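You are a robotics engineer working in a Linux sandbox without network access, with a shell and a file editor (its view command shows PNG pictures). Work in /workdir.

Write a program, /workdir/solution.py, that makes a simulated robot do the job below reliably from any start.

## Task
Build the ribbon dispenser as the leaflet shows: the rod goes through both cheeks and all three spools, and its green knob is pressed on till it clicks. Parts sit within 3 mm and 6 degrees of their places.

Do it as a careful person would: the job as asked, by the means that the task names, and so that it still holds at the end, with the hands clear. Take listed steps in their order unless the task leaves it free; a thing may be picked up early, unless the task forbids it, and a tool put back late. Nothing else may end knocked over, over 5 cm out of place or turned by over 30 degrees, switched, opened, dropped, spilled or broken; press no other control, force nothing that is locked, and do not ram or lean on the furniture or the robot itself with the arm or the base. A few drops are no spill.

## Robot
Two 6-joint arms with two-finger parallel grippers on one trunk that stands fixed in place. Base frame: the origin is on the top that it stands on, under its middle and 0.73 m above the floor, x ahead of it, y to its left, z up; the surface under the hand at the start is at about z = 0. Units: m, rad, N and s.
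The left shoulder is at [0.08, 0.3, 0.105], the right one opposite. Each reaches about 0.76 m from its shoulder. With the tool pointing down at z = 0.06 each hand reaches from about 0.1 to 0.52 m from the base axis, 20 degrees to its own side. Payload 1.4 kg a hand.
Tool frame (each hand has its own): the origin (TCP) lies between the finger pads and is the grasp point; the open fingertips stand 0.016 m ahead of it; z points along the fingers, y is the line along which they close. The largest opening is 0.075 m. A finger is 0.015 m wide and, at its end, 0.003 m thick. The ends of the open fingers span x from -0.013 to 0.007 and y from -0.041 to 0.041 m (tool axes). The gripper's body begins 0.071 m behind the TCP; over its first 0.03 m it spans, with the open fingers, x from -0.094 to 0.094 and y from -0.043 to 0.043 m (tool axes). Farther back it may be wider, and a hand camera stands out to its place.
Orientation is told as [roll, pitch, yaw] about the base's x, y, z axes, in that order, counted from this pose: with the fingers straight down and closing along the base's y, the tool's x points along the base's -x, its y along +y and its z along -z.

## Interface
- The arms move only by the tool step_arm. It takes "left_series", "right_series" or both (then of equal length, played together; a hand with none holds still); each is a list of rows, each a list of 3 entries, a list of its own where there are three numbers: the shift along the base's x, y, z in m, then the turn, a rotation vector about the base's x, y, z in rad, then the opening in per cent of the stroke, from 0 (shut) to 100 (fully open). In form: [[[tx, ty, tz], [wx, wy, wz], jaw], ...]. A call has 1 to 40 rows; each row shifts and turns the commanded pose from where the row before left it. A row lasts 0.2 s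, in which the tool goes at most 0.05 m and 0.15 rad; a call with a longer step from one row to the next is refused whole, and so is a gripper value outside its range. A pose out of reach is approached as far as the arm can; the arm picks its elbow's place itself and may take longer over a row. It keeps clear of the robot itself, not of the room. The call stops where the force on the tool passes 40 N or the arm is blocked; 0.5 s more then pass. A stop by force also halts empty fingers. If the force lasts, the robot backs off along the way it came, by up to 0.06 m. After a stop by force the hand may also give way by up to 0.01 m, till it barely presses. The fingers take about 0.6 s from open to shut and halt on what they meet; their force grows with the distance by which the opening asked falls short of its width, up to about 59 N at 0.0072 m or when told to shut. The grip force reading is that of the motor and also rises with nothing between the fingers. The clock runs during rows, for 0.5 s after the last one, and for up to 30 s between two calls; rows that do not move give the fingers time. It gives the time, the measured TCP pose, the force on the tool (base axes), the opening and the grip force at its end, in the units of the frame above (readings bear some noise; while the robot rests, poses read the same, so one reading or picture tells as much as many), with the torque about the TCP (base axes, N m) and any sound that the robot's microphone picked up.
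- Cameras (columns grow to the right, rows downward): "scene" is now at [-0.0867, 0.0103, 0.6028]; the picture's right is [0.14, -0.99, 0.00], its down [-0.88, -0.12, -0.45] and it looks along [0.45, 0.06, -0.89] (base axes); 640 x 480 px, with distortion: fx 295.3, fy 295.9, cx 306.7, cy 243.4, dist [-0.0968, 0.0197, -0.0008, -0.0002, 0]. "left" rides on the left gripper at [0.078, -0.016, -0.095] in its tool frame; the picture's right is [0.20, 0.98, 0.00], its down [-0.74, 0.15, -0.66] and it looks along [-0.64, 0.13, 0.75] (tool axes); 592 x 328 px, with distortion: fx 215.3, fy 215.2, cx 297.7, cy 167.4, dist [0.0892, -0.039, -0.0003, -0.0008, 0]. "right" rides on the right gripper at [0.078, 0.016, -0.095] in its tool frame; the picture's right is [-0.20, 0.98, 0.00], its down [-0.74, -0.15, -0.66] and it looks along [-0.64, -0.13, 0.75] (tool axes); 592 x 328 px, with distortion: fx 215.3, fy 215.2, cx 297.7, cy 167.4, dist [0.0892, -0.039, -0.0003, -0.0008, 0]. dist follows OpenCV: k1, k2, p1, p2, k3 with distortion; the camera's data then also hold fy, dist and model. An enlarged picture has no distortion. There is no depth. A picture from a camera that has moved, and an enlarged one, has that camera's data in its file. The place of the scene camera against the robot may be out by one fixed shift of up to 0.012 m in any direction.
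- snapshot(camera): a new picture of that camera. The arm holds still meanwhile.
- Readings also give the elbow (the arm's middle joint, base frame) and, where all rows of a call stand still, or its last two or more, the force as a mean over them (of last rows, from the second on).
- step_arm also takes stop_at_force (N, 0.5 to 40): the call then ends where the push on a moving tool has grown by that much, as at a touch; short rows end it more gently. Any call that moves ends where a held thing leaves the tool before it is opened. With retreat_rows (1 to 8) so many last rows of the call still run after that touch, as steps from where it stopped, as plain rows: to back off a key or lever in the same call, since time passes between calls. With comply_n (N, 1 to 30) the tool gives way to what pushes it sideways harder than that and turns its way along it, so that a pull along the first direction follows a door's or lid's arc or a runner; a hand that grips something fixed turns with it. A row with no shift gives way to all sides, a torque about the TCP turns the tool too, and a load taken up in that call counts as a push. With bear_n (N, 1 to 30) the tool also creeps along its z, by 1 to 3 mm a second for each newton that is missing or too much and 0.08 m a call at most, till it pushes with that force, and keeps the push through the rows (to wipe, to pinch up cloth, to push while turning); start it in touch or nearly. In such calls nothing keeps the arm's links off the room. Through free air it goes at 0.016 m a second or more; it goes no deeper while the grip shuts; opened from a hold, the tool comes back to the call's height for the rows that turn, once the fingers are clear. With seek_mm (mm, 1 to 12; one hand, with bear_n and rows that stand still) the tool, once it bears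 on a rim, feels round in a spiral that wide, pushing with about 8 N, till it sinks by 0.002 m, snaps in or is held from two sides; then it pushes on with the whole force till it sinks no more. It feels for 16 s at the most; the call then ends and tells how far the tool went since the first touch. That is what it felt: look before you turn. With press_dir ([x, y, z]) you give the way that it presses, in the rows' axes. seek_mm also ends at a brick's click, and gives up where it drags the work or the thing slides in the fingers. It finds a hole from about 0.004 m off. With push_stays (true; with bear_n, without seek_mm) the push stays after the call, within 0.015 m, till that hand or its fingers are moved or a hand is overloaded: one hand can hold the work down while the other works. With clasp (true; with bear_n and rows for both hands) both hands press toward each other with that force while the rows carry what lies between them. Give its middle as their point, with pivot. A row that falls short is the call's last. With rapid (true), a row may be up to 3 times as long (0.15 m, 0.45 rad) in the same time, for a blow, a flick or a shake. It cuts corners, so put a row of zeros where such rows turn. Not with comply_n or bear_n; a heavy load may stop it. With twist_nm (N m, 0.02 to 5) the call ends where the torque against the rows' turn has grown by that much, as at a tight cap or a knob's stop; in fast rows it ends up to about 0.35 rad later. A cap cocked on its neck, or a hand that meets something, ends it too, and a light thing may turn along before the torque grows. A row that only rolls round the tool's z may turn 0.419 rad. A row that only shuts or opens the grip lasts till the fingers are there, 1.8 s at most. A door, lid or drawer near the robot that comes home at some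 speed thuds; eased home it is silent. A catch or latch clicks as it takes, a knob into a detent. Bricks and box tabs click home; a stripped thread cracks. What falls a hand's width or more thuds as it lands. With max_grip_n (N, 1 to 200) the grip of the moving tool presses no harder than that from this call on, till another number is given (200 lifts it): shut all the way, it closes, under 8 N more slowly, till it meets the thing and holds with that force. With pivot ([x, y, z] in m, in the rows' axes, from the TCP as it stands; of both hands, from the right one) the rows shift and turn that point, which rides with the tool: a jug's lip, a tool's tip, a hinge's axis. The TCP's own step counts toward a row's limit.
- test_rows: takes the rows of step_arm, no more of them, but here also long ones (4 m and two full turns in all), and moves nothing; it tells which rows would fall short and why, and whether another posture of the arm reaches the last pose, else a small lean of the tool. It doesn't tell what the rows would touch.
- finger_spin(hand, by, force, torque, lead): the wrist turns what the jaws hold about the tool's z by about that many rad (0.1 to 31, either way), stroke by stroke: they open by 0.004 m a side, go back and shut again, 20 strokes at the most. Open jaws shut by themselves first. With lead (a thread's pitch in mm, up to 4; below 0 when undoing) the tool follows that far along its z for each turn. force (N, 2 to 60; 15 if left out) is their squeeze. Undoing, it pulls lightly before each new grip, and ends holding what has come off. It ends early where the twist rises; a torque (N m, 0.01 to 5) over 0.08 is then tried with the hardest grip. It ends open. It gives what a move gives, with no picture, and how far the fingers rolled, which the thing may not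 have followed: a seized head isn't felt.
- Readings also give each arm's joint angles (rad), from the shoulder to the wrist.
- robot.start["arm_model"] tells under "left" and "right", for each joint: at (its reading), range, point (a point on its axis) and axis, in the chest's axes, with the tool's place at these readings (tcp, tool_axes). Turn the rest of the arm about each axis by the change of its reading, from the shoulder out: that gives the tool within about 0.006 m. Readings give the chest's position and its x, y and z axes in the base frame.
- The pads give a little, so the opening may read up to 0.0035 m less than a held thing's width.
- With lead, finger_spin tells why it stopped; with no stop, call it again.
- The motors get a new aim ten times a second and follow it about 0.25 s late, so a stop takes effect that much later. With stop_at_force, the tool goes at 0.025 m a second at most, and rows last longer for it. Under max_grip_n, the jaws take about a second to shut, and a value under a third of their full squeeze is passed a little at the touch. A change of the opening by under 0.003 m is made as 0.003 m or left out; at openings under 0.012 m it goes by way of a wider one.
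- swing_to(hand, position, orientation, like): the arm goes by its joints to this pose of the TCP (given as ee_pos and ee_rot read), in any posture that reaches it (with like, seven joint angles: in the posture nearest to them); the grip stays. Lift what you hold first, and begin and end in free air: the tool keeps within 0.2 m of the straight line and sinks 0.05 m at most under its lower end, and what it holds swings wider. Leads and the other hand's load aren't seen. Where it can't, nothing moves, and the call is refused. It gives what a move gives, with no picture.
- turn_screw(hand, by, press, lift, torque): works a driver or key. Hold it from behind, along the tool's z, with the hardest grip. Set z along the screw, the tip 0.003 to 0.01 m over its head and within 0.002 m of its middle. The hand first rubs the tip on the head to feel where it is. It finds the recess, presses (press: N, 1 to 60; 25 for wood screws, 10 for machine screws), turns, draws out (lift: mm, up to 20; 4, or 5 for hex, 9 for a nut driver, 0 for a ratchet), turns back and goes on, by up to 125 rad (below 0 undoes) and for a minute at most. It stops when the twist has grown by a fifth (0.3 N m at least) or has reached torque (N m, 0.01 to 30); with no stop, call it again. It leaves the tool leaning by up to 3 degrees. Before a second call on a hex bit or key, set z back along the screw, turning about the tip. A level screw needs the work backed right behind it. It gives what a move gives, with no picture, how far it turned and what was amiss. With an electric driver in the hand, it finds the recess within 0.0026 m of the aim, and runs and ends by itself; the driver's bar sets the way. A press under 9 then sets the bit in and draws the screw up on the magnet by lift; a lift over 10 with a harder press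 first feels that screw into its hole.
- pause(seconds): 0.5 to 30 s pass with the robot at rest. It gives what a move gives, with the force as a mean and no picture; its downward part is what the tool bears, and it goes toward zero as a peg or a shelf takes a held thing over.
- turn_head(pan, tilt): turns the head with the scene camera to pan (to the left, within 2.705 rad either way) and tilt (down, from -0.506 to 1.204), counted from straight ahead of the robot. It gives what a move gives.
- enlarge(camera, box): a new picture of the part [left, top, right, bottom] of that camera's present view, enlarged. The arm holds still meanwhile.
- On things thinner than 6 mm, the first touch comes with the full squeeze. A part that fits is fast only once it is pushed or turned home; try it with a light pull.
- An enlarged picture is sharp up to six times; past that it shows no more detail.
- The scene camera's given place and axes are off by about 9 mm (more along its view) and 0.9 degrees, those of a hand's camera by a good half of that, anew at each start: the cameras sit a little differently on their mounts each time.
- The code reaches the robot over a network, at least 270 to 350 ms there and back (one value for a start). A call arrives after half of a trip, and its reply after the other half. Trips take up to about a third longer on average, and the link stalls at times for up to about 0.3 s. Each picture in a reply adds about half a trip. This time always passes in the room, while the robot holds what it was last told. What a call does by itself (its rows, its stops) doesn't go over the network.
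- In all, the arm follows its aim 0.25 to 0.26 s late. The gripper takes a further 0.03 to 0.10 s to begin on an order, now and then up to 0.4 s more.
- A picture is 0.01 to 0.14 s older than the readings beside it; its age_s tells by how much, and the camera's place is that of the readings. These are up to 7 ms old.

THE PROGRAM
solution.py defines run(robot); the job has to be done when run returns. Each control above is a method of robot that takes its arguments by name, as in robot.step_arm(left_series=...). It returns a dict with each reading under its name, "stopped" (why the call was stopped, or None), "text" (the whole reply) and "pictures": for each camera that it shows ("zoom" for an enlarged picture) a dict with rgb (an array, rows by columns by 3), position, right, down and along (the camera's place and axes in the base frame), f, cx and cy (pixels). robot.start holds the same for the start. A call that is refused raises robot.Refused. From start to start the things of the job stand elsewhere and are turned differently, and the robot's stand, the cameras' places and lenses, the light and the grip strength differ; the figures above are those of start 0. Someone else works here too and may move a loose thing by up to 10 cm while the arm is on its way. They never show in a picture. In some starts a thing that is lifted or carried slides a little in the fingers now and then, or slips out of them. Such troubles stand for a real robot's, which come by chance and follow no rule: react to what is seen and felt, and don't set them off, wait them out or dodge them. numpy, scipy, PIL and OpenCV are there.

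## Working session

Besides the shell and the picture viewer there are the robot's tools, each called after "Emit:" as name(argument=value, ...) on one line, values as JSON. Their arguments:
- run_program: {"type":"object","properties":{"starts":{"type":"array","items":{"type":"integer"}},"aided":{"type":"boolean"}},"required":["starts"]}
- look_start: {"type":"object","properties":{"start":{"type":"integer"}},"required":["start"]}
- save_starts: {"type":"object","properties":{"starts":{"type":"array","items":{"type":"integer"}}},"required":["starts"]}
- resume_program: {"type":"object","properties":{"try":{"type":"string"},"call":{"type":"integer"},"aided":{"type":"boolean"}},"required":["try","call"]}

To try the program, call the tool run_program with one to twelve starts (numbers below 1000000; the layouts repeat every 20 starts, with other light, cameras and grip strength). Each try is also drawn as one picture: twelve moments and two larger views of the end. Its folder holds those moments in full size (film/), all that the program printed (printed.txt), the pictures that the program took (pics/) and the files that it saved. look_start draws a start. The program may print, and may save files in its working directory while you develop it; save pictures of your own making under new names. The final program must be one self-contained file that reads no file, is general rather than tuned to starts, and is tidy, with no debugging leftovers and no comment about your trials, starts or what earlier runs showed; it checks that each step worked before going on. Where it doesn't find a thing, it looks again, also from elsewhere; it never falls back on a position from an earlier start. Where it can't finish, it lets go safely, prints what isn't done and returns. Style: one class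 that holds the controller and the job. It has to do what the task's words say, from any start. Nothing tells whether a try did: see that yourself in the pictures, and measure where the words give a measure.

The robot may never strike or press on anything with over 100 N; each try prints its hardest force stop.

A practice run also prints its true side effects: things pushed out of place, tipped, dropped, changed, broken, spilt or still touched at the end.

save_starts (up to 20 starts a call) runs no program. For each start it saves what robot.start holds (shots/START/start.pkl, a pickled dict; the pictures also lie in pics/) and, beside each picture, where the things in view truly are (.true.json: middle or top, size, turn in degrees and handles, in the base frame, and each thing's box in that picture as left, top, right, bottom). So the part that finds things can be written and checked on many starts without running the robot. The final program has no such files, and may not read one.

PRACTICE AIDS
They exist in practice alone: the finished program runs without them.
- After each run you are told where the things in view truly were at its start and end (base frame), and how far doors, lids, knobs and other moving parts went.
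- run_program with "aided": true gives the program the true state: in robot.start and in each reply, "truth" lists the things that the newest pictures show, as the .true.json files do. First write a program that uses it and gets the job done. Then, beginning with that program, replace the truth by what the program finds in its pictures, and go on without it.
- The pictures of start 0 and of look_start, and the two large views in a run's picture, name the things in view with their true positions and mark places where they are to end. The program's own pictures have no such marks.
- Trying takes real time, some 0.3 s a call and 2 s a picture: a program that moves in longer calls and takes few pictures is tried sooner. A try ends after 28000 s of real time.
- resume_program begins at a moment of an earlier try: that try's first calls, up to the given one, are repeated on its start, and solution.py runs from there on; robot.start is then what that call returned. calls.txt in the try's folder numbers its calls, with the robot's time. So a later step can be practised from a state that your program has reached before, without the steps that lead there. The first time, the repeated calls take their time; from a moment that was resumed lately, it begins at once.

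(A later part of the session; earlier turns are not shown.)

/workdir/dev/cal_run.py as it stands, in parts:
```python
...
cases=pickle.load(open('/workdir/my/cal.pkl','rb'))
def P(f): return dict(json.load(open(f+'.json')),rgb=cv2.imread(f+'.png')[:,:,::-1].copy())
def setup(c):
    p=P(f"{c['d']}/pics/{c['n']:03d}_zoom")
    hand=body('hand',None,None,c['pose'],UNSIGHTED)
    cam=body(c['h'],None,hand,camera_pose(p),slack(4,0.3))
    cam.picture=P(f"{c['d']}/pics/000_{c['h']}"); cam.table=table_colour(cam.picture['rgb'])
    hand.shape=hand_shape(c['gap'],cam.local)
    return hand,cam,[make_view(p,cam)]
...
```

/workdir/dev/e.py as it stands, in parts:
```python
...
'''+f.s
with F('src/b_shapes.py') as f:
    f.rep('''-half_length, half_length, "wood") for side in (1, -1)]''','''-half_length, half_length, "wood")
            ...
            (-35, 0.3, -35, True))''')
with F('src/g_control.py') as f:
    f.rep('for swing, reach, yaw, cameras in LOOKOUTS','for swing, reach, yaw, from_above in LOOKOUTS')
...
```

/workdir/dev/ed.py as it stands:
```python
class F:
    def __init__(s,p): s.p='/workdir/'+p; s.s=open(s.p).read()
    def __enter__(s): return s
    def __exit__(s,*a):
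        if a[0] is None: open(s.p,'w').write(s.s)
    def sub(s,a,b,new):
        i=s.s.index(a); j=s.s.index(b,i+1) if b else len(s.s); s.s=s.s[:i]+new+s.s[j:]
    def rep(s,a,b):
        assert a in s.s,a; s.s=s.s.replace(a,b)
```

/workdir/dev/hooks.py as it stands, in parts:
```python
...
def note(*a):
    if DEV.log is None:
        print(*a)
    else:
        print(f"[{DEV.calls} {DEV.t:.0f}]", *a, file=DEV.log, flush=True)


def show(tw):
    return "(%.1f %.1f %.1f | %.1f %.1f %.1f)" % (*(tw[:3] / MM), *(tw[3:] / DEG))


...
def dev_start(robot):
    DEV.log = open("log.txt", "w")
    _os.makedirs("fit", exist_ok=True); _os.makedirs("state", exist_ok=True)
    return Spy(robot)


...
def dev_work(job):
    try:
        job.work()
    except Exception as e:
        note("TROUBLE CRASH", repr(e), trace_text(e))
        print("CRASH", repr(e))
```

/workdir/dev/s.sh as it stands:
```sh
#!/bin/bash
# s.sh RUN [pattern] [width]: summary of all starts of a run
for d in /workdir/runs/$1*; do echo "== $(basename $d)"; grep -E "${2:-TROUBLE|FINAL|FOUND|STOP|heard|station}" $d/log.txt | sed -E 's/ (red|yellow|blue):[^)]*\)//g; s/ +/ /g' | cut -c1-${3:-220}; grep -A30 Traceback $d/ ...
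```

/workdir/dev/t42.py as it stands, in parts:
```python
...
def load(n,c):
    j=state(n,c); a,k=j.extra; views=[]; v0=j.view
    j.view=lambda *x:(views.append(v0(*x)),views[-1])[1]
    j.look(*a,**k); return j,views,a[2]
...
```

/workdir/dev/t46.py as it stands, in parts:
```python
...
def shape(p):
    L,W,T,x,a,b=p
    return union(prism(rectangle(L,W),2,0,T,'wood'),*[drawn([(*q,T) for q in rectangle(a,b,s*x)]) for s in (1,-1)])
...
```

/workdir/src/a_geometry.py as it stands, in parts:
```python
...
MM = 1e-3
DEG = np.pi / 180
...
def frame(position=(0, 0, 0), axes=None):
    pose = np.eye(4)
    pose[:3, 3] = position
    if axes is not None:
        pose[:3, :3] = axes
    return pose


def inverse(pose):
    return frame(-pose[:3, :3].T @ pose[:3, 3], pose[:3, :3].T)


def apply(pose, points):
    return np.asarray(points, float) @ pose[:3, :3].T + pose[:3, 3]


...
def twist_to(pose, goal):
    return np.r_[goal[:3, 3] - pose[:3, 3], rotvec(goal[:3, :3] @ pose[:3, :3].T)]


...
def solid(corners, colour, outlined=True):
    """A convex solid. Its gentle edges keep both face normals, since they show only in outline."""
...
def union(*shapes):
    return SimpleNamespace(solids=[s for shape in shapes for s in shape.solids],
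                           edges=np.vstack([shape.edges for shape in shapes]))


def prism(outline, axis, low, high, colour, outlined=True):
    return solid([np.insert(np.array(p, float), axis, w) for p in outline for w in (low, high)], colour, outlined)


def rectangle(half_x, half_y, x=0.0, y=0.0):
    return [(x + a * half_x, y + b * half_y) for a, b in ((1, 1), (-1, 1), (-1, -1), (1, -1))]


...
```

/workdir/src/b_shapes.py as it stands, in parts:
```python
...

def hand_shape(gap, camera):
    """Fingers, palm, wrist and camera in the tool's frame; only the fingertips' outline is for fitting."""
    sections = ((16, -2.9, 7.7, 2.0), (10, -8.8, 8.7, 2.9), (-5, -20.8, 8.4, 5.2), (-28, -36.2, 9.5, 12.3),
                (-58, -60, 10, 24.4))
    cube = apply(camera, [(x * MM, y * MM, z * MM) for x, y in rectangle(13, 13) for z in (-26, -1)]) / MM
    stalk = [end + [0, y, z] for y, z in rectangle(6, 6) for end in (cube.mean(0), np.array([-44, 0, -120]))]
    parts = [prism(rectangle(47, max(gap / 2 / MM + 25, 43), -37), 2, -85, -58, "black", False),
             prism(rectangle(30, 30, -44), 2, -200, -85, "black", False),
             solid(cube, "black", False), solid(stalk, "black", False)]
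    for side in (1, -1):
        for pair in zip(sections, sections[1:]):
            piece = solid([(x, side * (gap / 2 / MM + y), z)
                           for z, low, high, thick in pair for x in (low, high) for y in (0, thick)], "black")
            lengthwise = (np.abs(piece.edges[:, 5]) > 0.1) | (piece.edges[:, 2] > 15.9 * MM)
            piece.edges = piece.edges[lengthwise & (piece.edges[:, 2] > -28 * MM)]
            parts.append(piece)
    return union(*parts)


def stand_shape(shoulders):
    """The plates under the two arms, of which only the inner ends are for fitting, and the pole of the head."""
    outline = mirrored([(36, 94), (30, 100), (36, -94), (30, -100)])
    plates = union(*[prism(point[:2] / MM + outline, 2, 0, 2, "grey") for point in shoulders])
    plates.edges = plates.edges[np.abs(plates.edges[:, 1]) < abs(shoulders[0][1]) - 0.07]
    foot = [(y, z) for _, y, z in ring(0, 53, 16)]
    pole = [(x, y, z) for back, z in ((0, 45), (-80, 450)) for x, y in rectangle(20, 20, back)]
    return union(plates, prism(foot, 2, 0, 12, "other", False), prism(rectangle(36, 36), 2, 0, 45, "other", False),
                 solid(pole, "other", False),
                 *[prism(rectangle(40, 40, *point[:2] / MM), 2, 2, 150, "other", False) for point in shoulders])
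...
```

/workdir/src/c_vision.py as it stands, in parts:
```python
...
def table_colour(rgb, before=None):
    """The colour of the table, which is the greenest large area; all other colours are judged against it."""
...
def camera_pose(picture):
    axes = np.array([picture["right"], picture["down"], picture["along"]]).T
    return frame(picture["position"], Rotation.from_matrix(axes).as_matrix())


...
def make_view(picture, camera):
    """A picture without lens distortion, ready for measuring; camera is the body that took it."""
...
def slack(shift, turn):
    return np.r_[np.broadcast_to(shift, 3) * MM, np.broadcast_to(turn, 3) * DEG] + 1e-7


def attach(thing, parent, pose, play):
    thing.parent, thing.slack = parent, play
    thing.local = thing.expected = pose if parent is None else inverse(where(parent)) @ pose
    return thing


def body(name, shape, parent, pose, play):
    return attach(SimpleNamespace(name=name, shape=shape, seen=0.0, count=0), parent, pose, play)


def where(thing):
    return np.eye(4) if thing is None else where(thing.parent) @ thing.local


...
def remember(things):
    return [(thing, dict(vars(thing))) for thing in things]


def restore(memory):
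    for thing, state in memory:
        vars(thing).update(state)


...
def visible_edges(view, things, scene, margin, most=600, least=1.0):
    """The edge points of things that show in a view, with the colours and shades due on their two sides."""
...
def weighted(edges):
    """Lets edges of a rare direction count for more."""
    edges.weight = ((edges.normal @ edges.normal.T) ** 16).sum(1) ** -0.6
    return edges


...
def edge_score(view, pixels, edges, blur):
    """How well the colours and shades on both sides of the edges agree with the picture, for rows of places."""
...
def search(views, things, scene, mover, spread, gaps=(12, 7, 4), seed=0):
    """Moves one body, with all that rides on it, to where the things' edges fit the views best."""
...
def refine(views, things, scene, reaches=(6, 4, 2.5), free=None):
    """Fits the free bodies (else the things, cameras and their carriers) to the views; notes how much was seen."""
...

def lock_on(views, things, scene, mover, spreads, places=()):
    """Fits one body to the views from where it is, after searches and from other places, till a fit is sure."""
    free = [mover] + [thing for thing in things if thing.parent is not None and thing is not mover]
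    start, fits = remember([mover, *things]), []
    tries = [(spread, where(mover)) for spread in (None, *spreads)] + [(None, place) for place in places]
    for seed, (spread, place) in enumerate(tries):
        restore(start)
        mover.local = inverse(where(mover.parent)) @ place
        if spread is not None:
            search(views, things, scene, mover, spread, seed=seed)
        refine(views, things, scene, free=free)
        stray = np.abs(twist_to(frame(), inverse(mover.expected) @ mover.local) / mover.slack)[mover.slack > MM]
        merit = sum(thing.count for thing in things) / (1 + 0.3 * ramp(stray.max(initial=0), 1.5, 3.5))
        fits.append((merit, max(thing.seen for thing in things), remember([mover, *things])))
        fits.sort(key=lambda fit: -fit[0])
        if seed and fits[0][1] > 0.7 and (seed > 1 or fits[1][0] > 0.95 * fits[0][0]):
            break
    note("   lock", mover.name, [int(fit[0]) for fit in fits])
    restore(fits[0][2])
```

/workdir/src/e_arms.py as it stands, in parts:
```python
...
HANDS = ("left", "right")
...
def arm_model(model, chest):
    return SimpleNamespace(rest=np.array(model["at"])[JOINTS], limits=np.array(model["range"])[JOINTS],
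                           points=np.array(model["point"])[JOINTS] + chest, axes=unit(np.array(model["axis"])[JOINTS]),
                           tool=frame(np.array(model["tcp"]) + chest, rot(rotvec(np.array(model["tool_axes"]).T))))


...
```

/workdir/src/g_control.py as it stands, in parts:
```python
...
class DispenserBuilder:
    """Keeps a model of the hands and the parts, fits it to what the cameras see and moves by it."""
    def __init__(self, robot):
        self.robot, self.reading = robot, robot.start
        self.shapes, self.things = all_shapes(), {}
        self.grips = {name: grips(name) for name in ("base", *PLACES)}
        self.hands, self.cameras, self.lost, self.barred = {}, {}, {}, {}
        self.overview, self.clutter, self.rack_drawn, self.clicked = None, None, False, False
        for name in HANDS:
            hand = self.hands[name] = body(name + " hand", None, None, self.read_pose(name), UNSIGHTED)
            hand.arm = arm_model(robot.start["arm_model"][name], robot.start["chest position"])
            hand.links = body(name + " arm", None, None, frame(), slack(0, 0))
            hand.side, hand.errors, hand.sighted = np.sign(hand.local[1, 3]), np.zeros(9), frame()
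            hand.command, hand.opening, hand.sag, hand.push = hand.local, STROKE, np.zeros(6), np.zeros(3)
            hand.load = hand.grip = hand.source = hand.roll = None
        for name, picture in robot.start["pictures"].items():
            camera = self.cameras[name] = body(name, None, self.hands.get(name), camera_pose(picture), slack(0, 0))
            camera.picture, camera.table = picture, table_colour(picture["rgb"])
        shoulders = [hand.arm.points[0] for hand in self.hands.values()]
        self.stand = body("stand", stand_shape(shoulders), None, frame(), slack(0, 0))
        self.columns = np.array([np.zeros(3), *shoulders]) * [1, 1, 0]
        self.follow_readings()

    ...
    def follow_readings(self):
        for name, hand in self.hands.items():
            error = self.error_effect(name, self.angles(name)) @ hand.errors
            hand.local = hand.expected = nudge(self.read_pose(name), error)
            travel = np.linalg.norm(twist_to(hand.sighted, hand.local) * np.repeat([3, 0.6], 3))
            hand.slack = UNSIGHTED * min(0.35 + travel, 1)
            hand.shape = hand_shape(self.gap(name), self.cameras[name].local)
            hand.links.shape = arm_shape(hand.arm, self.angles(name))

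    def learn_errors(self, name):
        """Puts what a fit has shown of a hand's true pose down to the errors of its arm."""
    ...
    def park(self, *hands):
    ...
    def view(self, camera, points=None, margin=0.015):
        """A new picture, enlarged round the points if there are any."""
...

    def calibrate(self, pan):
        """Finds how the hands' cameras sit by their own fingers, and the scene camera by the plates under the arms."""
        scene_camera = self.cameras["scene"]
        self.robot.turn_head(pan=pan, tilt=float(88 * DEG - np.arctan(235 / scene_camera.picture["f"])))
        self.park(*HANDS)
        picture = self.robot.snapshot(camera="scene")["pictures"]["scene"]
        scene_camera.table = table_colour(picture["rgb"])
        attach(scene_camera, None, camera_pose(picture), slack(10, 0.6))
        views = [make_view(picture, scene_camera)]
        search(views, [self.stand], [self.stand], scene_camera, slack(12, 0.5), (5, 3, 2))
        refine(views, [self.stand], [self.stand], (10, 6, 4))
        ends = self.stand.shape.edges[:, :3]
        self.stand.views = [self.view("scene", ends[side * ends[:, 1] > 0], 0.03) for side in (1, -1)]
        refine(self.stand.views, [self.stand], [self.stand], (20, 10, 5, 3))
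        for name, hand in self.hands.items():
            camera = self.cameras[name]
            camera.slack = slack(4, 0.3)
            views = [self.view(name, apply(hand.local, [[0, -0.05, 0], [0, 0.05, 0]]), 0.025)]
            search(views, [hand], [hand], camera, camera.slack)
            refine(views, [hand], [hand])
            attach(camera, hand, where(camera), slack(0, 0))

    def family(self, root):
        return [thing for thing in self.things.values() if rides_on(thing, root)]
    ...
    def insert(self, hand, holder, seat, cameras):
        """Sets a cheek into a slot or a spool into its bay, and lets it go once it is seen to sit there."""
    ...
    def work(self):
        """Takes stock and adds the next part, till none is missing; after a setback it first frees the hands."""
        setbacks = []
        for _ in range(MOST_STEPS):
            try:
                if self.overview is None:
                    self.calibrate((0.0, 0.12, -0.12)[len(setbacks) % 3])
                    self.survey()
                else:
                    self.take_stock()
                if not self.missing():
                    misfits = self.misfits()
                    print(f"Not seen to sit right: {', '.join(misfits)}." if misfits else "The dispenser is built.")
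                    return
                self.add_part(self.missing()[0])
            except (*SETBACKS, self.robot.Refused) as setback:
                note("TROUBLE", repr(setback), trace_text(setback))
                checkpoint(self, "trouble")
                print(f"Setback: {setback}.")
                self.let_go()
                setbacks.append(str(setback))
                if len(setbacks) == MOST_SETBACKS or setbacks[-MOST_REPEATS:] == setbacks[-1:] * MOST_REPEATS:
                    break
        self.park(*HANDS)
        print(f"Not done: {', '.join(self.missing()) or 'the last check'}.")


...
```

View /workdir/my/a.png

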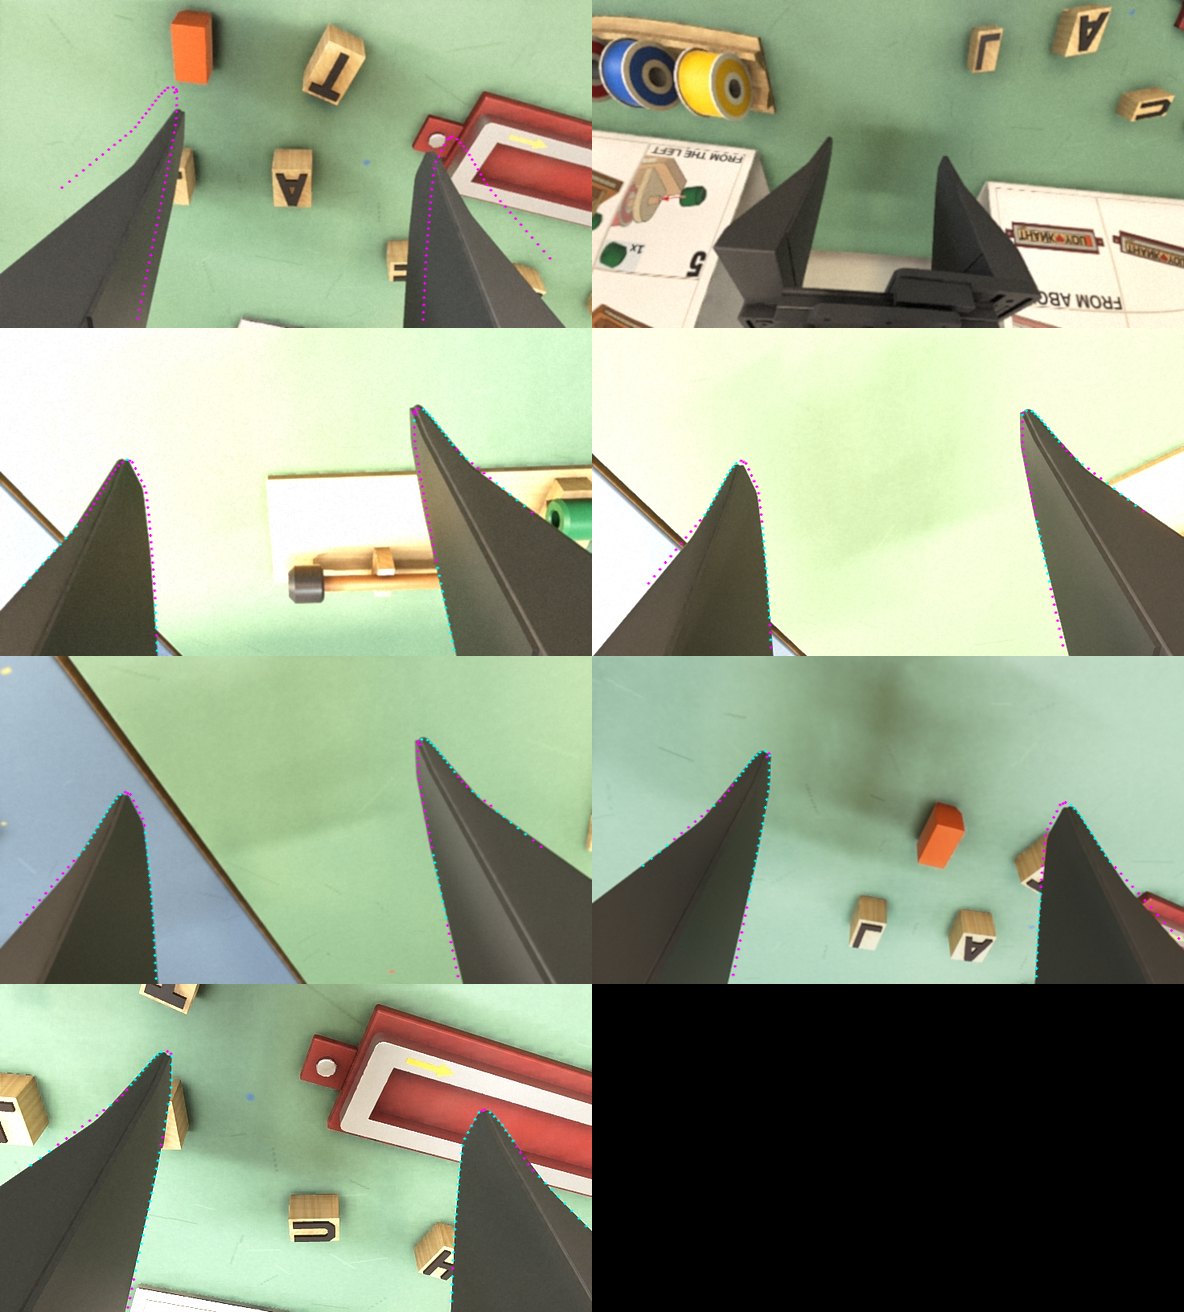

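```bash
cd /workdir/dev && grep -n "def edge_score" -B8 -A20 ../src/c_vision.py; cat > cal_run2.py <<'E'
from cal_run import *
def two(c):
    hand,cam,views=setup(c); cam.slack=slack((4,4,8),0.3); keep=remember([hand,cam]); res=[]
    for seed in range(4):
        restore(keep)
        search(views,[hand],[hand],cam,cam.slack*1.5,(48,24,12,5),seed=seed); refine(views,[hand],[hand])
        res.append((hand.seen,hand.count,twist_to(frame(),inverse(cam.expected)@cam.local)))
    return res
if __name__=='__main__':
    t=time.time()
    with Pool(2) as p: R=p.map(two,cases)
    R0=pickle.load(open('/workdir/my/calres.pkl','rb'))
    print(time.time()-t)
    for c,r,r0 in zip(cases,R,R0):
        b=max(r+r0,key=lambda x:x[0])
        if max(np.abs(x[2]-b[2])[:3].max() for x in r)>0.6*MM or b[0]<0.56 or c['s']==166: print(c['s'],c['h'],np.array([x[0] for x in r]),show(r[0][2]),show(b[2]))
E
OMP_NUM_THREADS=1 OPENBLAS_NUM_THREADS=1 python3 cal_run2.py; cd ..; dev/s.sh 40.166 "TROUBLE|hand left" 200 | head -20; cat runs/040_start166/printed.txt
```

```text
199-    edges.weight = ((edges.normal @ edges.normal.T) ** 16).sum(1) ** -0.6
200-    return edges
201-
202-
203-def contrast(step):
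204-    return np.sqrt(step[..., 0] ** 2 + 6 * step[..., 1] ** 2 + 3 * step[..., 2] ** 2)
205-
206-
207:def edge_score(view, pixels, edges, blur):
208-    """How well the colours and shades on both sides of the edges agree with the picture, for rows of places."""
209-    tone, like = layer(view, blur)
210-    lights, colours, inside = [], 0.0, True
211-    for sign, own, other in ((-1, *edges.sides.T), (1, *edges.sides.T[::-1])):
212-        spot = np.rint(pixels + sign * edges.across).astype(np.int32)
213-        inside = inside & ((spot >= 0) & (spot < view.size)).all(-1)
214-        index = (spot[..., 1] * view.size[0] + spot[..., 0]) * inside
215-        lights.append(np.take(tone, 3 * index))
216-        colours = colours + (np.take(like, index * len(COLOURS) + own) - np.take(like, index * len(COLOURS) + other))
217-    step = np.clip((lights[1] - lights[0]) / 0.3, -1, 1)
218-    shades = 0.5 * step * np.clip(edges.shading / 0.3, -1, 1) + 0.3 * np.abs(step)
219-    score = np.where(edges.sides[:, 0] == edges.sides[:, 1], shades, colours) * inside
220-    return score @ edges.weight / (edges.weight.sum() + 4)
221-
222-
223-def search(views, things, scene, mover, spread, gaps=(12, 7, 4), seed=0):
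224-    """Moves one body, with all that rides on it, to where the things' edges fit the views best."""
225-    random, start, pose = np.random.default_rng(seed), mover.local, where(mover)
226-    riding, size = rides_on(views[0].camera, mover), 40 + 35 * int((spread > 1e-4).sum())
227-    twists = random.normal(size=(size, 6)) * spread * np.linspace(0, 1.5, size)[:, None] ** 0.5
95.01337194442749
13 right [0.43 0.43 0.43 0.44] (2.8 0.9 5.9 | -0.0 0.0 -0.0) (2.8 0.9 5.9 | -0.0 0.0 -0.0)
101 left [0.7  0.28 0.7  0.71] (-4.3 2.3 -13.2 | -0.1 -0.1 -0.1) (-4.3 2.3 -13.3 | -0.1 -0.1 -0.1)
166 left [0. 0. 0. 0.] (0.0 -0.0 0.0 | 0.0 0.0 0.0) (-1.6 -5.5 -0.9 | 0.1 -0.0 0.0)
166 right [0.73 0.73 0.73 0.73] (0.5 -0.8 3.9 | 0.0 0.0 0.3) (0.5 -0.8 3.9 | 0.0 0.0 0.3)
241 left [0.5 0.5 0.5 0.5] (-2.1 -2.3 10.4 | 0.0 -0.0 -0.1) (-2.2 -2.0 9.7 | 0.1 -0.1 -0.0)
248 right [0.48 0.48 0.48 0.48] (-2.6 0.8 1.8 | 0.0 -0.0 0.1) (-2.6 0.9 1.6 | 0.0 -0.0 0.1)
== 40.166*
Setback: the cheek 1 has left the hand.
Setback: the cheek 2 has left the hand.
Setback: the left hand did not get to its place.
Setback: the left hand did not get to its place.
Setback: the left hand did not get to its place.
Setback: the left hand did not get to its place.
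Not done: cheek 2, red, yellow, blue, rod, knob.grep: /workdir/runs/40.166*/log.txt: No such file or directory
grep: /workdir/runs/40.166*/printed.txt: No such file or directory
```

```bash
cd /workdir/dev && cat > cal_d.py <<'E'
from cal_run import *
c=next(c for c in cases if c['s']==166 and c['h']=='left')
hand,cam,views=setup(c); v=views[0]
print(c['gap'],cam.local[:3,3])
for gap in (48,24,12,7,4):
    e=weighted(visible_edges(v,[hand],[hand],gap,630,0.25)); print(gap,len(e.points),np.unique(e.sides,axis=0,return_counts=True), np.isnan(e.weight).sum(), np.isnan(e.normal).sum())
    print([edge_score(v,(e.pixels+[0,d])[None],e,1+gap/16).round(2) for d in (0,10,20,30,40)])
print([ (len(s.planes), np.isnan(s.planes).sum()) for s in hand.shape.solids])
E
python3 cal_d.py; grep -n "def cast" -A24 ../src/c_vision.py; grep "hand left" ../runs/040_start166/log.txt | head -5 | cut -c1-200
```

```text
0.0751 [ 0.08 -0.02 -0.09]
48 145 (array([[0, 0],
       [0, 4],
       [4, 0]]), array([36, 50, 59])) 0 0
[array([0.57]), array([0.69]), array([0.82]), array([0.91]), array([0.97])]
24 130 (array([[0, 0],
       [0, 4],
       [4, 0]]), array([10, 61, 59])) 0 0
[array([0.24]), array([0.36]), array([0.67]), array([0.82]), array([0.91])]
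12 116 (array([[0, 0],
       [0, 4],
       [4, 0]]), array([ 2, 55, 59])) 0 0
[array([0.01]), array([0.08]), array([0.21]), array([0.56]), array([0.74])]
7 111 (array([[0, 4],
       [4, 0]]), array([52, 59])) 0 0
[array([-0.01]), array([-0.02]), array([0.]), array([0.38]), array([0.45])]
4 110 (array([[0, 4],
       [4, 0]]), array([52, 58])) 0 0
[array([-0.01]), array([-0.02]), array([-0.03]), array([0.11]), array([0.28])]
[(6, np.int64(0)), (6, np.int64(0)), (6, np.int64(0)), (6, np.int64(0)), (6, np.int64(0)), (6, np.int64(0)), (6, np.int64(0)), (6, np.int64(0)), (6, np.int64(0)), (6, np.int64(0)), (6, np.int64(0)), (6, np.int64(0))]
148:def cast(eye, directions, scene, inset=0.0):
149-    """Distance to the first solid along each ray, that solid's colour, and how far its face there looks up."""
150-    depth, upward = np.full(len(directions), np.inf), np.ones(len(directions))
151-    colour = np.zeros(len(directions), int)
152-    for thing in scene:
153-        pose, solids = where(thing), thing.shape.solids
154-        origin, local = apply(inverse(pose), eye), directions @ pose[:3, :3]
155-        middles = np.array([part.middle for part in solids]) - origin
156-        passes = (middles @ local.T) ** 2 > ((middles ** 2).sum(1) - [part.radius ** 2 for part in solids])[:, None]
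157-        for k in np.flatnonzero(passes.any(1)):
158-            near, planes = np.flatnonzero(passes[k]), solids[k].planes
159-            rate = local[near] @ planes[:, :3].T + 1e-12
160-            reach = -(planes[:, :3] @ origin + planes[:, 3] + inset) / rate
161-            face = np.where(rate < 0, reach, -np.inf).argmax(1)
162-            enter = reach[np.arange(len(near)), face]
163-            hit = (enter < np.where(rate >= 0, reach, np.inf).min(1)) & (enter > 0) & (enter < depth[near])
164-            depth[near[hit]] = enter[hit]
165-            colour[near[hit]] = COLOURS.index(solids[k].colour)
166-            upward[near[hit]] = planes[face[hit], :3] @ pose[2, :3]
167-    return depth, colour, upward
168-
169-
170-def visible_edges(view, things, scene, margin, most=600, least=1.0):
171-    """The edge points of things that show in a view, with the colours and shades due on their two sides."""
172-    camera, found = where(view.camera), []
[21 24]    hand left (-1.0 10.2 9.2 | 0.7 0.8 -0.4) error (-1.0 10.2 9.2 | 0.7 0.8 -0.4) [0.991, 0.492, 1.356, 1.292, 1.569, -0.305] 8.0
[23 29]    hand left (0.2 1.5 0.6 | 0.1 0.0 -0.0) error (-0.1 11.1 9.9 | 0.8 0.8 -0.4) [1.005, 0.536, 1.492, 1.094, 1.574, -0.281] 4.1
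[42 68]    hand left (2.7 -1.3 -0.2 | -0.0 0.4 -0.1) error (3.7 10.0 8.0 | 0.9 1.0 -0.5) [1.211, 0.304, 1.656, 1.164, 1.576, -1.068] 7.8
[44 73]    hand left (-0.0 1.0 0.6 | -0.0 0.0 0.0) error (4.0 10.3 8.4 | 0.9 1.0 -0.5) [1.22, 0.326, 1.794, 0.991, 1.581, -1.061] 3.8
[64 109]    hand left (1.0 -2.1 4.4 | 0.1 -0.6 0.0) error (-2.6 7.6 11.4 | 0.3 0.7 -0.4) [0.674, -0.054, 1.962, 1.208, 1.592, -0.82] 8.0
```

```bash
cd /workdir && sed -n 14,40p src/b_shapes.py | head -5; grep -n "def union" -A6 src/a_geometry.py; cd dev && python3 - <<'E'
import os; os.chdir('/workdir')
import sys; sys.path.insert(0,'dev')
from ed import F
with F('src/b_shapes.py') as f:
    f.rep('''def hand_shape(gap, camera):
    """Fingers, palm, wrist and camera in the tool's frame; only the fingertips' outline is for fitting."""
    sections = ((16, -2.9, 7.7, 2.0), (10, -8.8, 8.7, 2.9), (-5, -20.8, 8.4, 5.2), (-28, -36.2, 9.5, 12.3),
                (-58, -60, 10, 24.4))
    cube = apply(camera, [(x * MM, y * MM, z * MM) for x, y in rectangle(13, 13) for z in (-26, -1)]) / MM
    stalk = [end + [0, y, z] for y, z in rectangle(6, 6) for end in (cube.mean(0), np.array([-44, 0, -120]))]
    parts = [prism(rectangle(47, max(gap / 2 / MM + 25, 43), -37), 2, -85, -58, "black", False),
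             prism(rectangle(30, 30, -44), 2, -200, -85, "black", False),
             solid(cube, "black", False), solid(stalk, "black", False)]
    for side''','''def fingers_shape(gap):
    """The two fingers in the tool's frame; only their tips' outline is for fitting."""
    sections = ((16, -2.9, 7.7, 2.0), (10, -8.8, 8.7, 2.9), (-5, -20.8, 8.4, 5.2), (-28, -36.2, 9.5, 12.3),
                (-58, -60, 10, 24.4))
    parts = []
    for side''')
    f.rep('''            parts.append(piece)
    return union(*parts)

''','''            parts.append(piece)
    return union(*parts)


def hand_shape(gap, camera):
    """Palm, wrist, camera and fingers in the tool's frame."""
    cube = apply(camera, [(x * MM, y * MM, z * MM) for x, y in rectangle(13, 13) for z in (-26, -1)]) / MM
    stalk = [end + [0, y, z] for y, z in rectangle(6, 6) for end in (cube.mean(0), np.array([-44, 0, -120]))]
    return union(prism(rectangle(47, max(gap / 2 / MM + 25, 43), -37), 2, -85, -58, "black", False),
                 prism(rectangle(30, 30, -44), 2, -200, -85, "black", False),
                 solid(cube, "black", False), solid(stalk, "black", False), fingers_shape(gap))

''')
E
cat > cal_run3.py <<'E'
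from cal_run import *
def three(c):
    hand,cam,views=setup(c); cam.slack=slack((5,5,9),0.3); t=time.process_time()
    fingers=body('fingers',fingers_shape(c['gap']),hand,hand.local,slack(0,0))
    keep=remember([hand,cam]); res=[]
    for seed in range(4):
        restore(keep)
        search(views,[fingers],[fingers],cam,cam.slack,(40,20,10,5),seed=seed); refine(views,[fingers],[fingers],free=[cam])
        res.append((fingers.seen,fingers.count,twist_to(frame(),inverse(cam.expected)@cam.local)))
    return res
if __name__=='__main__':
    t=time.time()
    with Pool(2) as p: R=p.map(three,cases)
    R0=pickle.load(open('/workdir/my/calres.pkl','rb'))
    print(time.time()-t); D=[]
    for c,r,r0 in zip(cases,R,R0):
        b=max(r+r0,key=lambda x:x[0]); D.append(max(r,key=lambda x:x[0])[2]-max(r0,key=lambda x:x[0])[2])
        if max(np.abs(x[2]-b[2])[:3].max() for x in r)>0.7*MM or b[0]<0.56 or c['s'] in (166,244,250): print(c['s'],c['h'],np.array([x[0] for x in r]),show(r[0][2]),show(b[2]))
    print(np.percentile(np.abs(D),[50,90,99],axis=0)[:,:3]/MM)
E
OMP_NUM_THREADS=1 OPENBLAS_NUM_THREADS=1 python3 cal_run3.py; grep -n "\.solids\[" ../src/*.py
```

```text
BOARDS = {"base": (85, 40), "rod rest": (100, 45), "rack": (42, 40), "spool rest": (85, 35)}


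def trough(half_length, bottom, outside, height):
    outline = [(8.35, 0), (outside, 0), (outside, height), (8.15 + height, height)]
117:def union(*shapes):
118-    return SimpleNamespace(solids=[s for shape in shapes for s in shape.solids],
119-                           edges=np.vstack([shape.edges for shape in shapes]))
120-
121-
122-def prism(outline, axis, low, high, colour, outlined=True):
123-    return solid([np.insert(np.array(p, float), axis, w) for p in outline for w in (low, high)], colour, outlined)
92.17823886871338
13 right [0.43 0.43 0.44 0.44] (2.8 0.8 5.9 | -0.0 0.0 -0.0) (2.8 0.9 5.9 | -0.0 0.0 -0.0)
110 left [0.62 0.56 0.65 0.58] (-3.4 1.9 -11.0 | -0.0 -0.1 -0.2) (-3.4 2.0 -11.0 | -0.0 -0.1 -0.2)
166 left [0.83 0.83 0.83 0.83] (2.1 -3.1 -15.8 | 0.0 0.0 -0.0) (2.1 -3.1 -15.8 | 0.0 0.0 -0.0)
166 right [0.73 0.73 0.73 0.73] (0.5 -0.8 3.9 | 0.0 0.0 0.3) (0.5 -0.8 3.9 | 0.0 0.0 0.3)
183 left [0.83 0.83 0.83 0.83] (6.2 2.9 -6.3 | 0.0 0.1 -0.0) (7.0 2.2 -1.7 | -0.0 0.1 0.1)
241 left [0.51 0.52 0.51 0.51] (-2.1 -2.4 10.5 | 0.0 -0.0 -0.1) (-2.2 -2.0 9.7 | 0.1 -0.1 -0.0)
244 left [0.76 0.76 0.77 0.76] (-3.4 0.7 17.0 | -0.0 -0.0 -0.1) (-3.4 0.7 17.0 | -0.0 -0.0 -0.1)
244 right [0.82 0.82 0.82 0.82] (4.5 0.3 11.8 | -0.0 0.1 0.1) (4.5 0.3 11.8 | -0.0 0.1 0.1)
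248 right [0.5  0.49 0.5  0.51] (-2.6 0.8 1.8 | 0.0 -0.0 0.1) (-2.6 0.8 1.7 | 0.0 -0.0 0.1)
250 left [0.7 0.7 0.7 0.7] (-4.3 2.6 14.0 | -0.0 -0.1 -0.2) (-4.3 2.6 14.0 | -0.0 -0.1 -0.2)
250 right [0.82 0.82 0.82 0.83] (-0.2 4.0 -0.5 | -0.1 0.0 0.1) (-0.2 4.0 -0.5 | -0.1 0.0 0.1)
[[0.03 0.04 0.06]
 [0.08 0.15 0.3 ]
 [0.34 0.78 2.22]]
```

```bash
cd /workdir && python3 - <<'E'
import sys; sys.path.insert(0,'dev')
from ed import F
with F('src/c_vision.py') as f:
    f.rep('def lock_on(views, things, scene, mover, spreads, places=()):','def lock_on(views, things, scene, mover, spreads, places=(), gaps=(12, 7, 4)):')
    f.rep('search(views, things, scene, mover, spread, seed=seed)','search(views, things, scene, mover, spread, gaps, seed)')
with F('src/g_control.py') as f:
    f.rep('''        for name, hand in self.hands.items():
            camera = self.cameras[name]
            camera.slack = slack(4, 0.3)
            views = [self.view(name, apply(hand.local, [[0, -0.05, 0], [0, 0.05, 0]]), 0.025)]
            search(views, [hand], [hand], camera, camera.slack)
            refine(views, [hand], [hand])
            attach(camera, hand, where(camera), slack(0, 0))
''','''        for name, hand in self.hands.items():
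            camera, fingers = self.cameras[name], body("fingers", fingers_shape(self.gap(name)), hand, hand.local, FIXED)
            camera.slack = slack((5, 5, 9), 0.3)
            views = [self.view(name, apply(hand.local, [[0, -0.05, 0], [0, 0.05, 0]]), 0.025)]
            lock_on(views, [fingers], [fingers], camera, [camera.slack] * 4, gaps=(40, 20, 10, 5))
            if fingers.seen < 0.3:
                raise RuntimeError(f"the {name} camera does not show its fingers")
            attach(camera, hand, where(camera), FIXED)
''')
import re
s=open('src/g_control.py').read(); print(s.count('slack(0, 0)')); open('src/g_control.py','w').write(s.replace('slack(0, 0)','FIXED'))
E
grep -n "slack(" src/*.py | grep -v "def " | head -30
```

```text
4
src/f_plan.py:5:ON_TABLE = slack((3, 3, 0.2), (0.1, 0.1, 2))
src/f_plan.py:6:SHIFTED = slack((10, 10, 0), (0, 0, 5))
src/f_plan.py:7:IN_SLOT = slack(0.4, (0.7, 2, 0.7))
src/f_plan.py:8:IN_BAY = slack(0.5, (0, 1, 1))
src/f_plan.py:9:IN_TROUGH = slack((5, 1, 1), (0, 2, 2))
src/f_plan.py:10:IN_HOLES = slack((3, 0.5, 0.5), (0, 0.3, 0.3))
src/f_plan.py:11:ROD_GUIDED = slack((1.2, 0.5, 0.5), (0, 0.7, 0.2))
src/f_plan.py:12:TUMBLED = slack(3, 10)
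src/f_plan.py:13:UNSIGHTED = slack(8, 3)
src/f_plan.py:14:MOST_SAG = slack((5, 5, 12), 1.5)
src/f_plan.py:53:    attach(part, None, pose, slack(0.4 + 4 * (1 - np.abs(pose[2, :3])) ** 2, (0 if turned else 3, 3, 3)))
src/g_control.py:181:        attach(scene_camera, None, camera_pose(picture), slack(10, 0.6))
src/g_control.py:183:        search(views, [self.stand], [self.stand], scene_camera, slack(12, 0.5), (5, 3, 2))
src/g_control.py:190:            camera.slack = slack((5, 5, 9), 0.3)
src/g_control.py:495:        attach(thing, hand, hand.local @ held, slack(np.where(closing, 0.5, 3), turn))
src/g_control.py:995:            part.slack = slack(1.5, (2 * (part.name in CHEEKS), 2, 2))
```

```bash
cd /workdir && sed -i 's/^ON_TABLE = /FIXED = slack(0, 0)\nON_TABLE = /' src/f_plan.py && cd dev && cat > cal_run4.py <<'E'
from cal_run import *
class Rob:
    def __init__(s,d,start): s.d,s.n,s.start=d,2,start
    def turn_head(s,**k): pass
    def enlarge(s,camera,box=None):
        s.n+=1; p=P(glob.glob(f'{s.d}/pics/{s.n:03d}_*.png')[0][:-4]); return dict(pictures={'zoom':p,camera:p})
    snapshot=enlarge
shots={int(d.split('/')[-1]):d for d in glob.glob('/workdir/shots/*') if d.split('/')[-1].isdigit()}
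def four(c):
    st=pickle.load(open(shots[c['s']%20]+'/start.pkl','rb'))
    arms=[arm_model(st['arm_model'][n],st['chest position']) for n in HANDS]
    stand=body('stand',stand_shape([a.points[0] for a in arms]),None,frame(),FIXED)
    r=Rob(c['d'],None); p=[r.enlarge('scene')['pictures']['zoom'] for _ in range(3)]
    cam=body('scene',None,None,camera_pose(p[0]),slack(10,0.6)); cam.table=table_colour(p[0]['rgb'])
    v=[make_view(q,cam) for q in p]; keep=remember([cam,stand]); res=[]
    for seed,(sp,g) in enumerate(((slack(12,.5),(5,3,2)),(slack(12,.5),(5,3,2)),(slack((10,10,18),.6),(9,5,3,2)),(slack((10,10,18),.6),(9,5,3,2)))):
        restore(keep)
        search(v[:1],[stand],[stand],cam,sp,g,seed); refine(v[:1],[stand],[stand],(10,6,4)); s0=stand.seen
        refine(v[1:],[stand],[stand],(20,10,5,3))
        res.append((stand.seen,s0,twist_to(frame(),inverse(cam.expected)@cam.local)))
    return res
if __name__=='__main__':
    t=time.time(); cs=cases[::2]; print(sorted(shots))
    with Pool(2) as p: R=p.map(four,cs)
    print(time.time()-t)
    B=np.array([max(r,key=lambda x:x[0])[2] for r in R]); print('std',show(B.std(0)),'mean',show(B.mean(0)),'max',show(abs(B).max(0)))
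    print('best shares',np.sort([max(x[0] for x in r) for r in R])[:12], np.median([max(x[0] for x in r) for r in R]), np.sort([max(x[1] for x in r) for r in R])[:12])
    for c,r in zip(cs,R):
        b=max(r,key=lambda x:x[0])
        if min(x[0] for x in r)<b[0]-0.05: print(c['s'],np.array([x[0] for x in r]),np.array([x[1] for x in r]),show(r[0][2]),show(b[2]))
E
OMP_NUM_THREADS=1 OPENBLAS_NUM_THREADS=1 python3 cal_run4.py
```

```text
[0, 1, 2, 3, 4, 5, 6, 7, 8, 9, 10, 11, 12, 13, 14, 15, 16, 17, 18, 19]
77.76466012001038
std (5.6 6.4 9.9 | 0.3 0.3 0.5) mean (-0.0 -2.8 -5.3 | 0.0 -0.0 -0.1) max (16.8 19.1 34.0 | 0.8 1.0 1.2)
best shares [0.49 0.49 0.49 0.49 0.49 0.5  0.5  0.51 0.51 0.51 0.51 0.51] 0.6098276474074108 [0.8 0.8 0.8 0.8 0.8 0.8 0.8 0.8 0.8 0.8 0.8 0.8]
```

```bash
cd /workdir && python3 - <<'E'
import sys; sys.path.insert(0,'dev')
from ed import F
with F('src/g_control.py') as f:
    f.rep('''    def calibrate(self, pan):
        """Finds how the hands' cameras sit by their own fingers, and the scene camera by the plates under the arms."""
        scene_camera = self.cameras["scene"]
        self.robot.turn_head(pan=pan, tilt=float(88 * DEG - np.arctan(235 / scene_camera.picture["f"])))
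        self.park(*HANDS)
        picture = self.robot.snapshot(camera="scene")["pictures"]["scene"]
        scene_camera.table = table_colour(picture["rgb"])
        attach(scene_camera, None, camera_pose(picture), slack(10, 0.6))
        views = [make_view(picture, scene_camera)]
        search(views, [self.stand], [self.stand], scene_camera, slack(12, 0.5), (5, 3, 2))
        refine(views, [self.stand], [self.stand], (10, 6, 4))
        ends = self.stand.shape.edges[:, :3]
        self.stand.views = [self.view("scene", ends[side * ends[:, 1] > 0], 0.03) for side in (1, -1)]
        refine(self.stand.views, [self.stand], [self.stand], (20, 10, 5, 3))
        for name, hand in self.hands.items():
            camera, fingers = self.cameras[name], body("fingers", fingers_shape(self.gap(name)), hand, hand.local, FIXED)
            camera.slack = slack((5, 5, 9), 0.3)
            views = [self.view(name, apply(hand.local, [[0, -0.05, 0], [0, 0.05, 0]]), 0.025)]
            lock_on(views, [fingers], [fingers], camera, [camera.slack] * 4, gaps=(40, 20, 10, 5))
            if fingers.seen < 0.3:
                raise RuntimeError(f"the {name} camera does not show its fingers")
            attach(camera, hand, where(camera), FIXED)
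''','''    def calibrate_head(self, pan):
        """Turns the head to the table and finds how the scene camera sits by the plates under the arms."""
        camera, stand = self.cameras["scene"], self.stand
        self.robot.turn_head(pan=pan, tilt=float(88 * DEG - np.arctan(235 / camera.picture["f"])))
        self.park(*HANDS)
        picture = self.robot.snapshot(camera="scene")["pictures"]["scene"]
        camera.table = table_colour(picture["rgb"])
        attach(camera, None, camera_pose(picture), slack(10, 0.6))
        views = [make_view(picture, camera)]
        search(views, [stand], [stand], camera, slack((10, 10, 18), 0.6), (9, 5, 3, 2))
        refine(views, [stand], [stand], (10, 6, 4))
        ends = stand.shape.edges[:, :3]
        stand.views = [self.view("scene", ends[side * ends[:, 1] > 0], 0.03) for side in (1, -1)]
        refine(stand.views, [stand], [stand], (20, 10, 5, 3))
        if stand.seen < 0.3:
            raise RuntimeError("the scene camera does not show the plates under the arms")

    def calibrate_hand(self, name):
        """Finds how a hand's camera sits by the outline of that hand's fingers."""
        hand, camera = self.hands[name], self.cameras[name]
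        fingers = body("fingers", fingers_shape(self.gap(name)), hand, hand.local, FIXED)
        camera.slack = slack((5, 5, 9), 0.3)
        views = [self.view(name, apply(hand.local, [[0, -0.05, 0], [0, 0.05, 0]]), 0.025)]
        lock_on(views, [fingers], [fingers], camera, [camera.slack] * 4, gaps=(40, 20, 10, 5))
        note("CAM", name, fingers.seen, show(twist_to(frame(), inverse(camera.expected) @ camera.local)))
        if fingers.seen < 0.3:
            camera.local = camera.expected
            raise RuntimeError(f"the {name} camera does not show its fingers")
        attach(camera, hand, where(camera), FIXED)
        self.follow_readings()
''')
    f.rep('''                    self.calibrate((0.0, 0.12, -0.12)[len(setbacks) % 3])
''','''                    self.calibrate_head((0.0, 0.12, -0.12)[len(setbacks) % 3])
                    for hand in HANDS:
                        self.calibrate_hand(hand)
''')
E
grep -n "def missing" -A6 src/g_control.py
cat > dev/r_a.py <<'E'
MOST_SETBACKS = 6


def run(robot):
    import resource
    dev_work(DispenserBuilder(dev_start(robot)))
    print("peak MB", resource.getrusage(resource.RUSAGE_SELF).ru_maxrss // 1024, "cpu", int(_time.process_time()))
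E
python3 dev/build.py dev/r_a.py
```

```text
979:    def missing(self):
980-        """The parts that are still to be fitted, in their order."""
981-        return [name for name in PLACES
982-                if name not in self.things or self.things[name].parent is not self.things["base"]
983-                or abs(self.in_base(name)[0, 3] - PLACES[name]) > 7 * MM or name == "knob" and not self.clicked]
984-
985-    def add_part(self, name):
2362 lines
```

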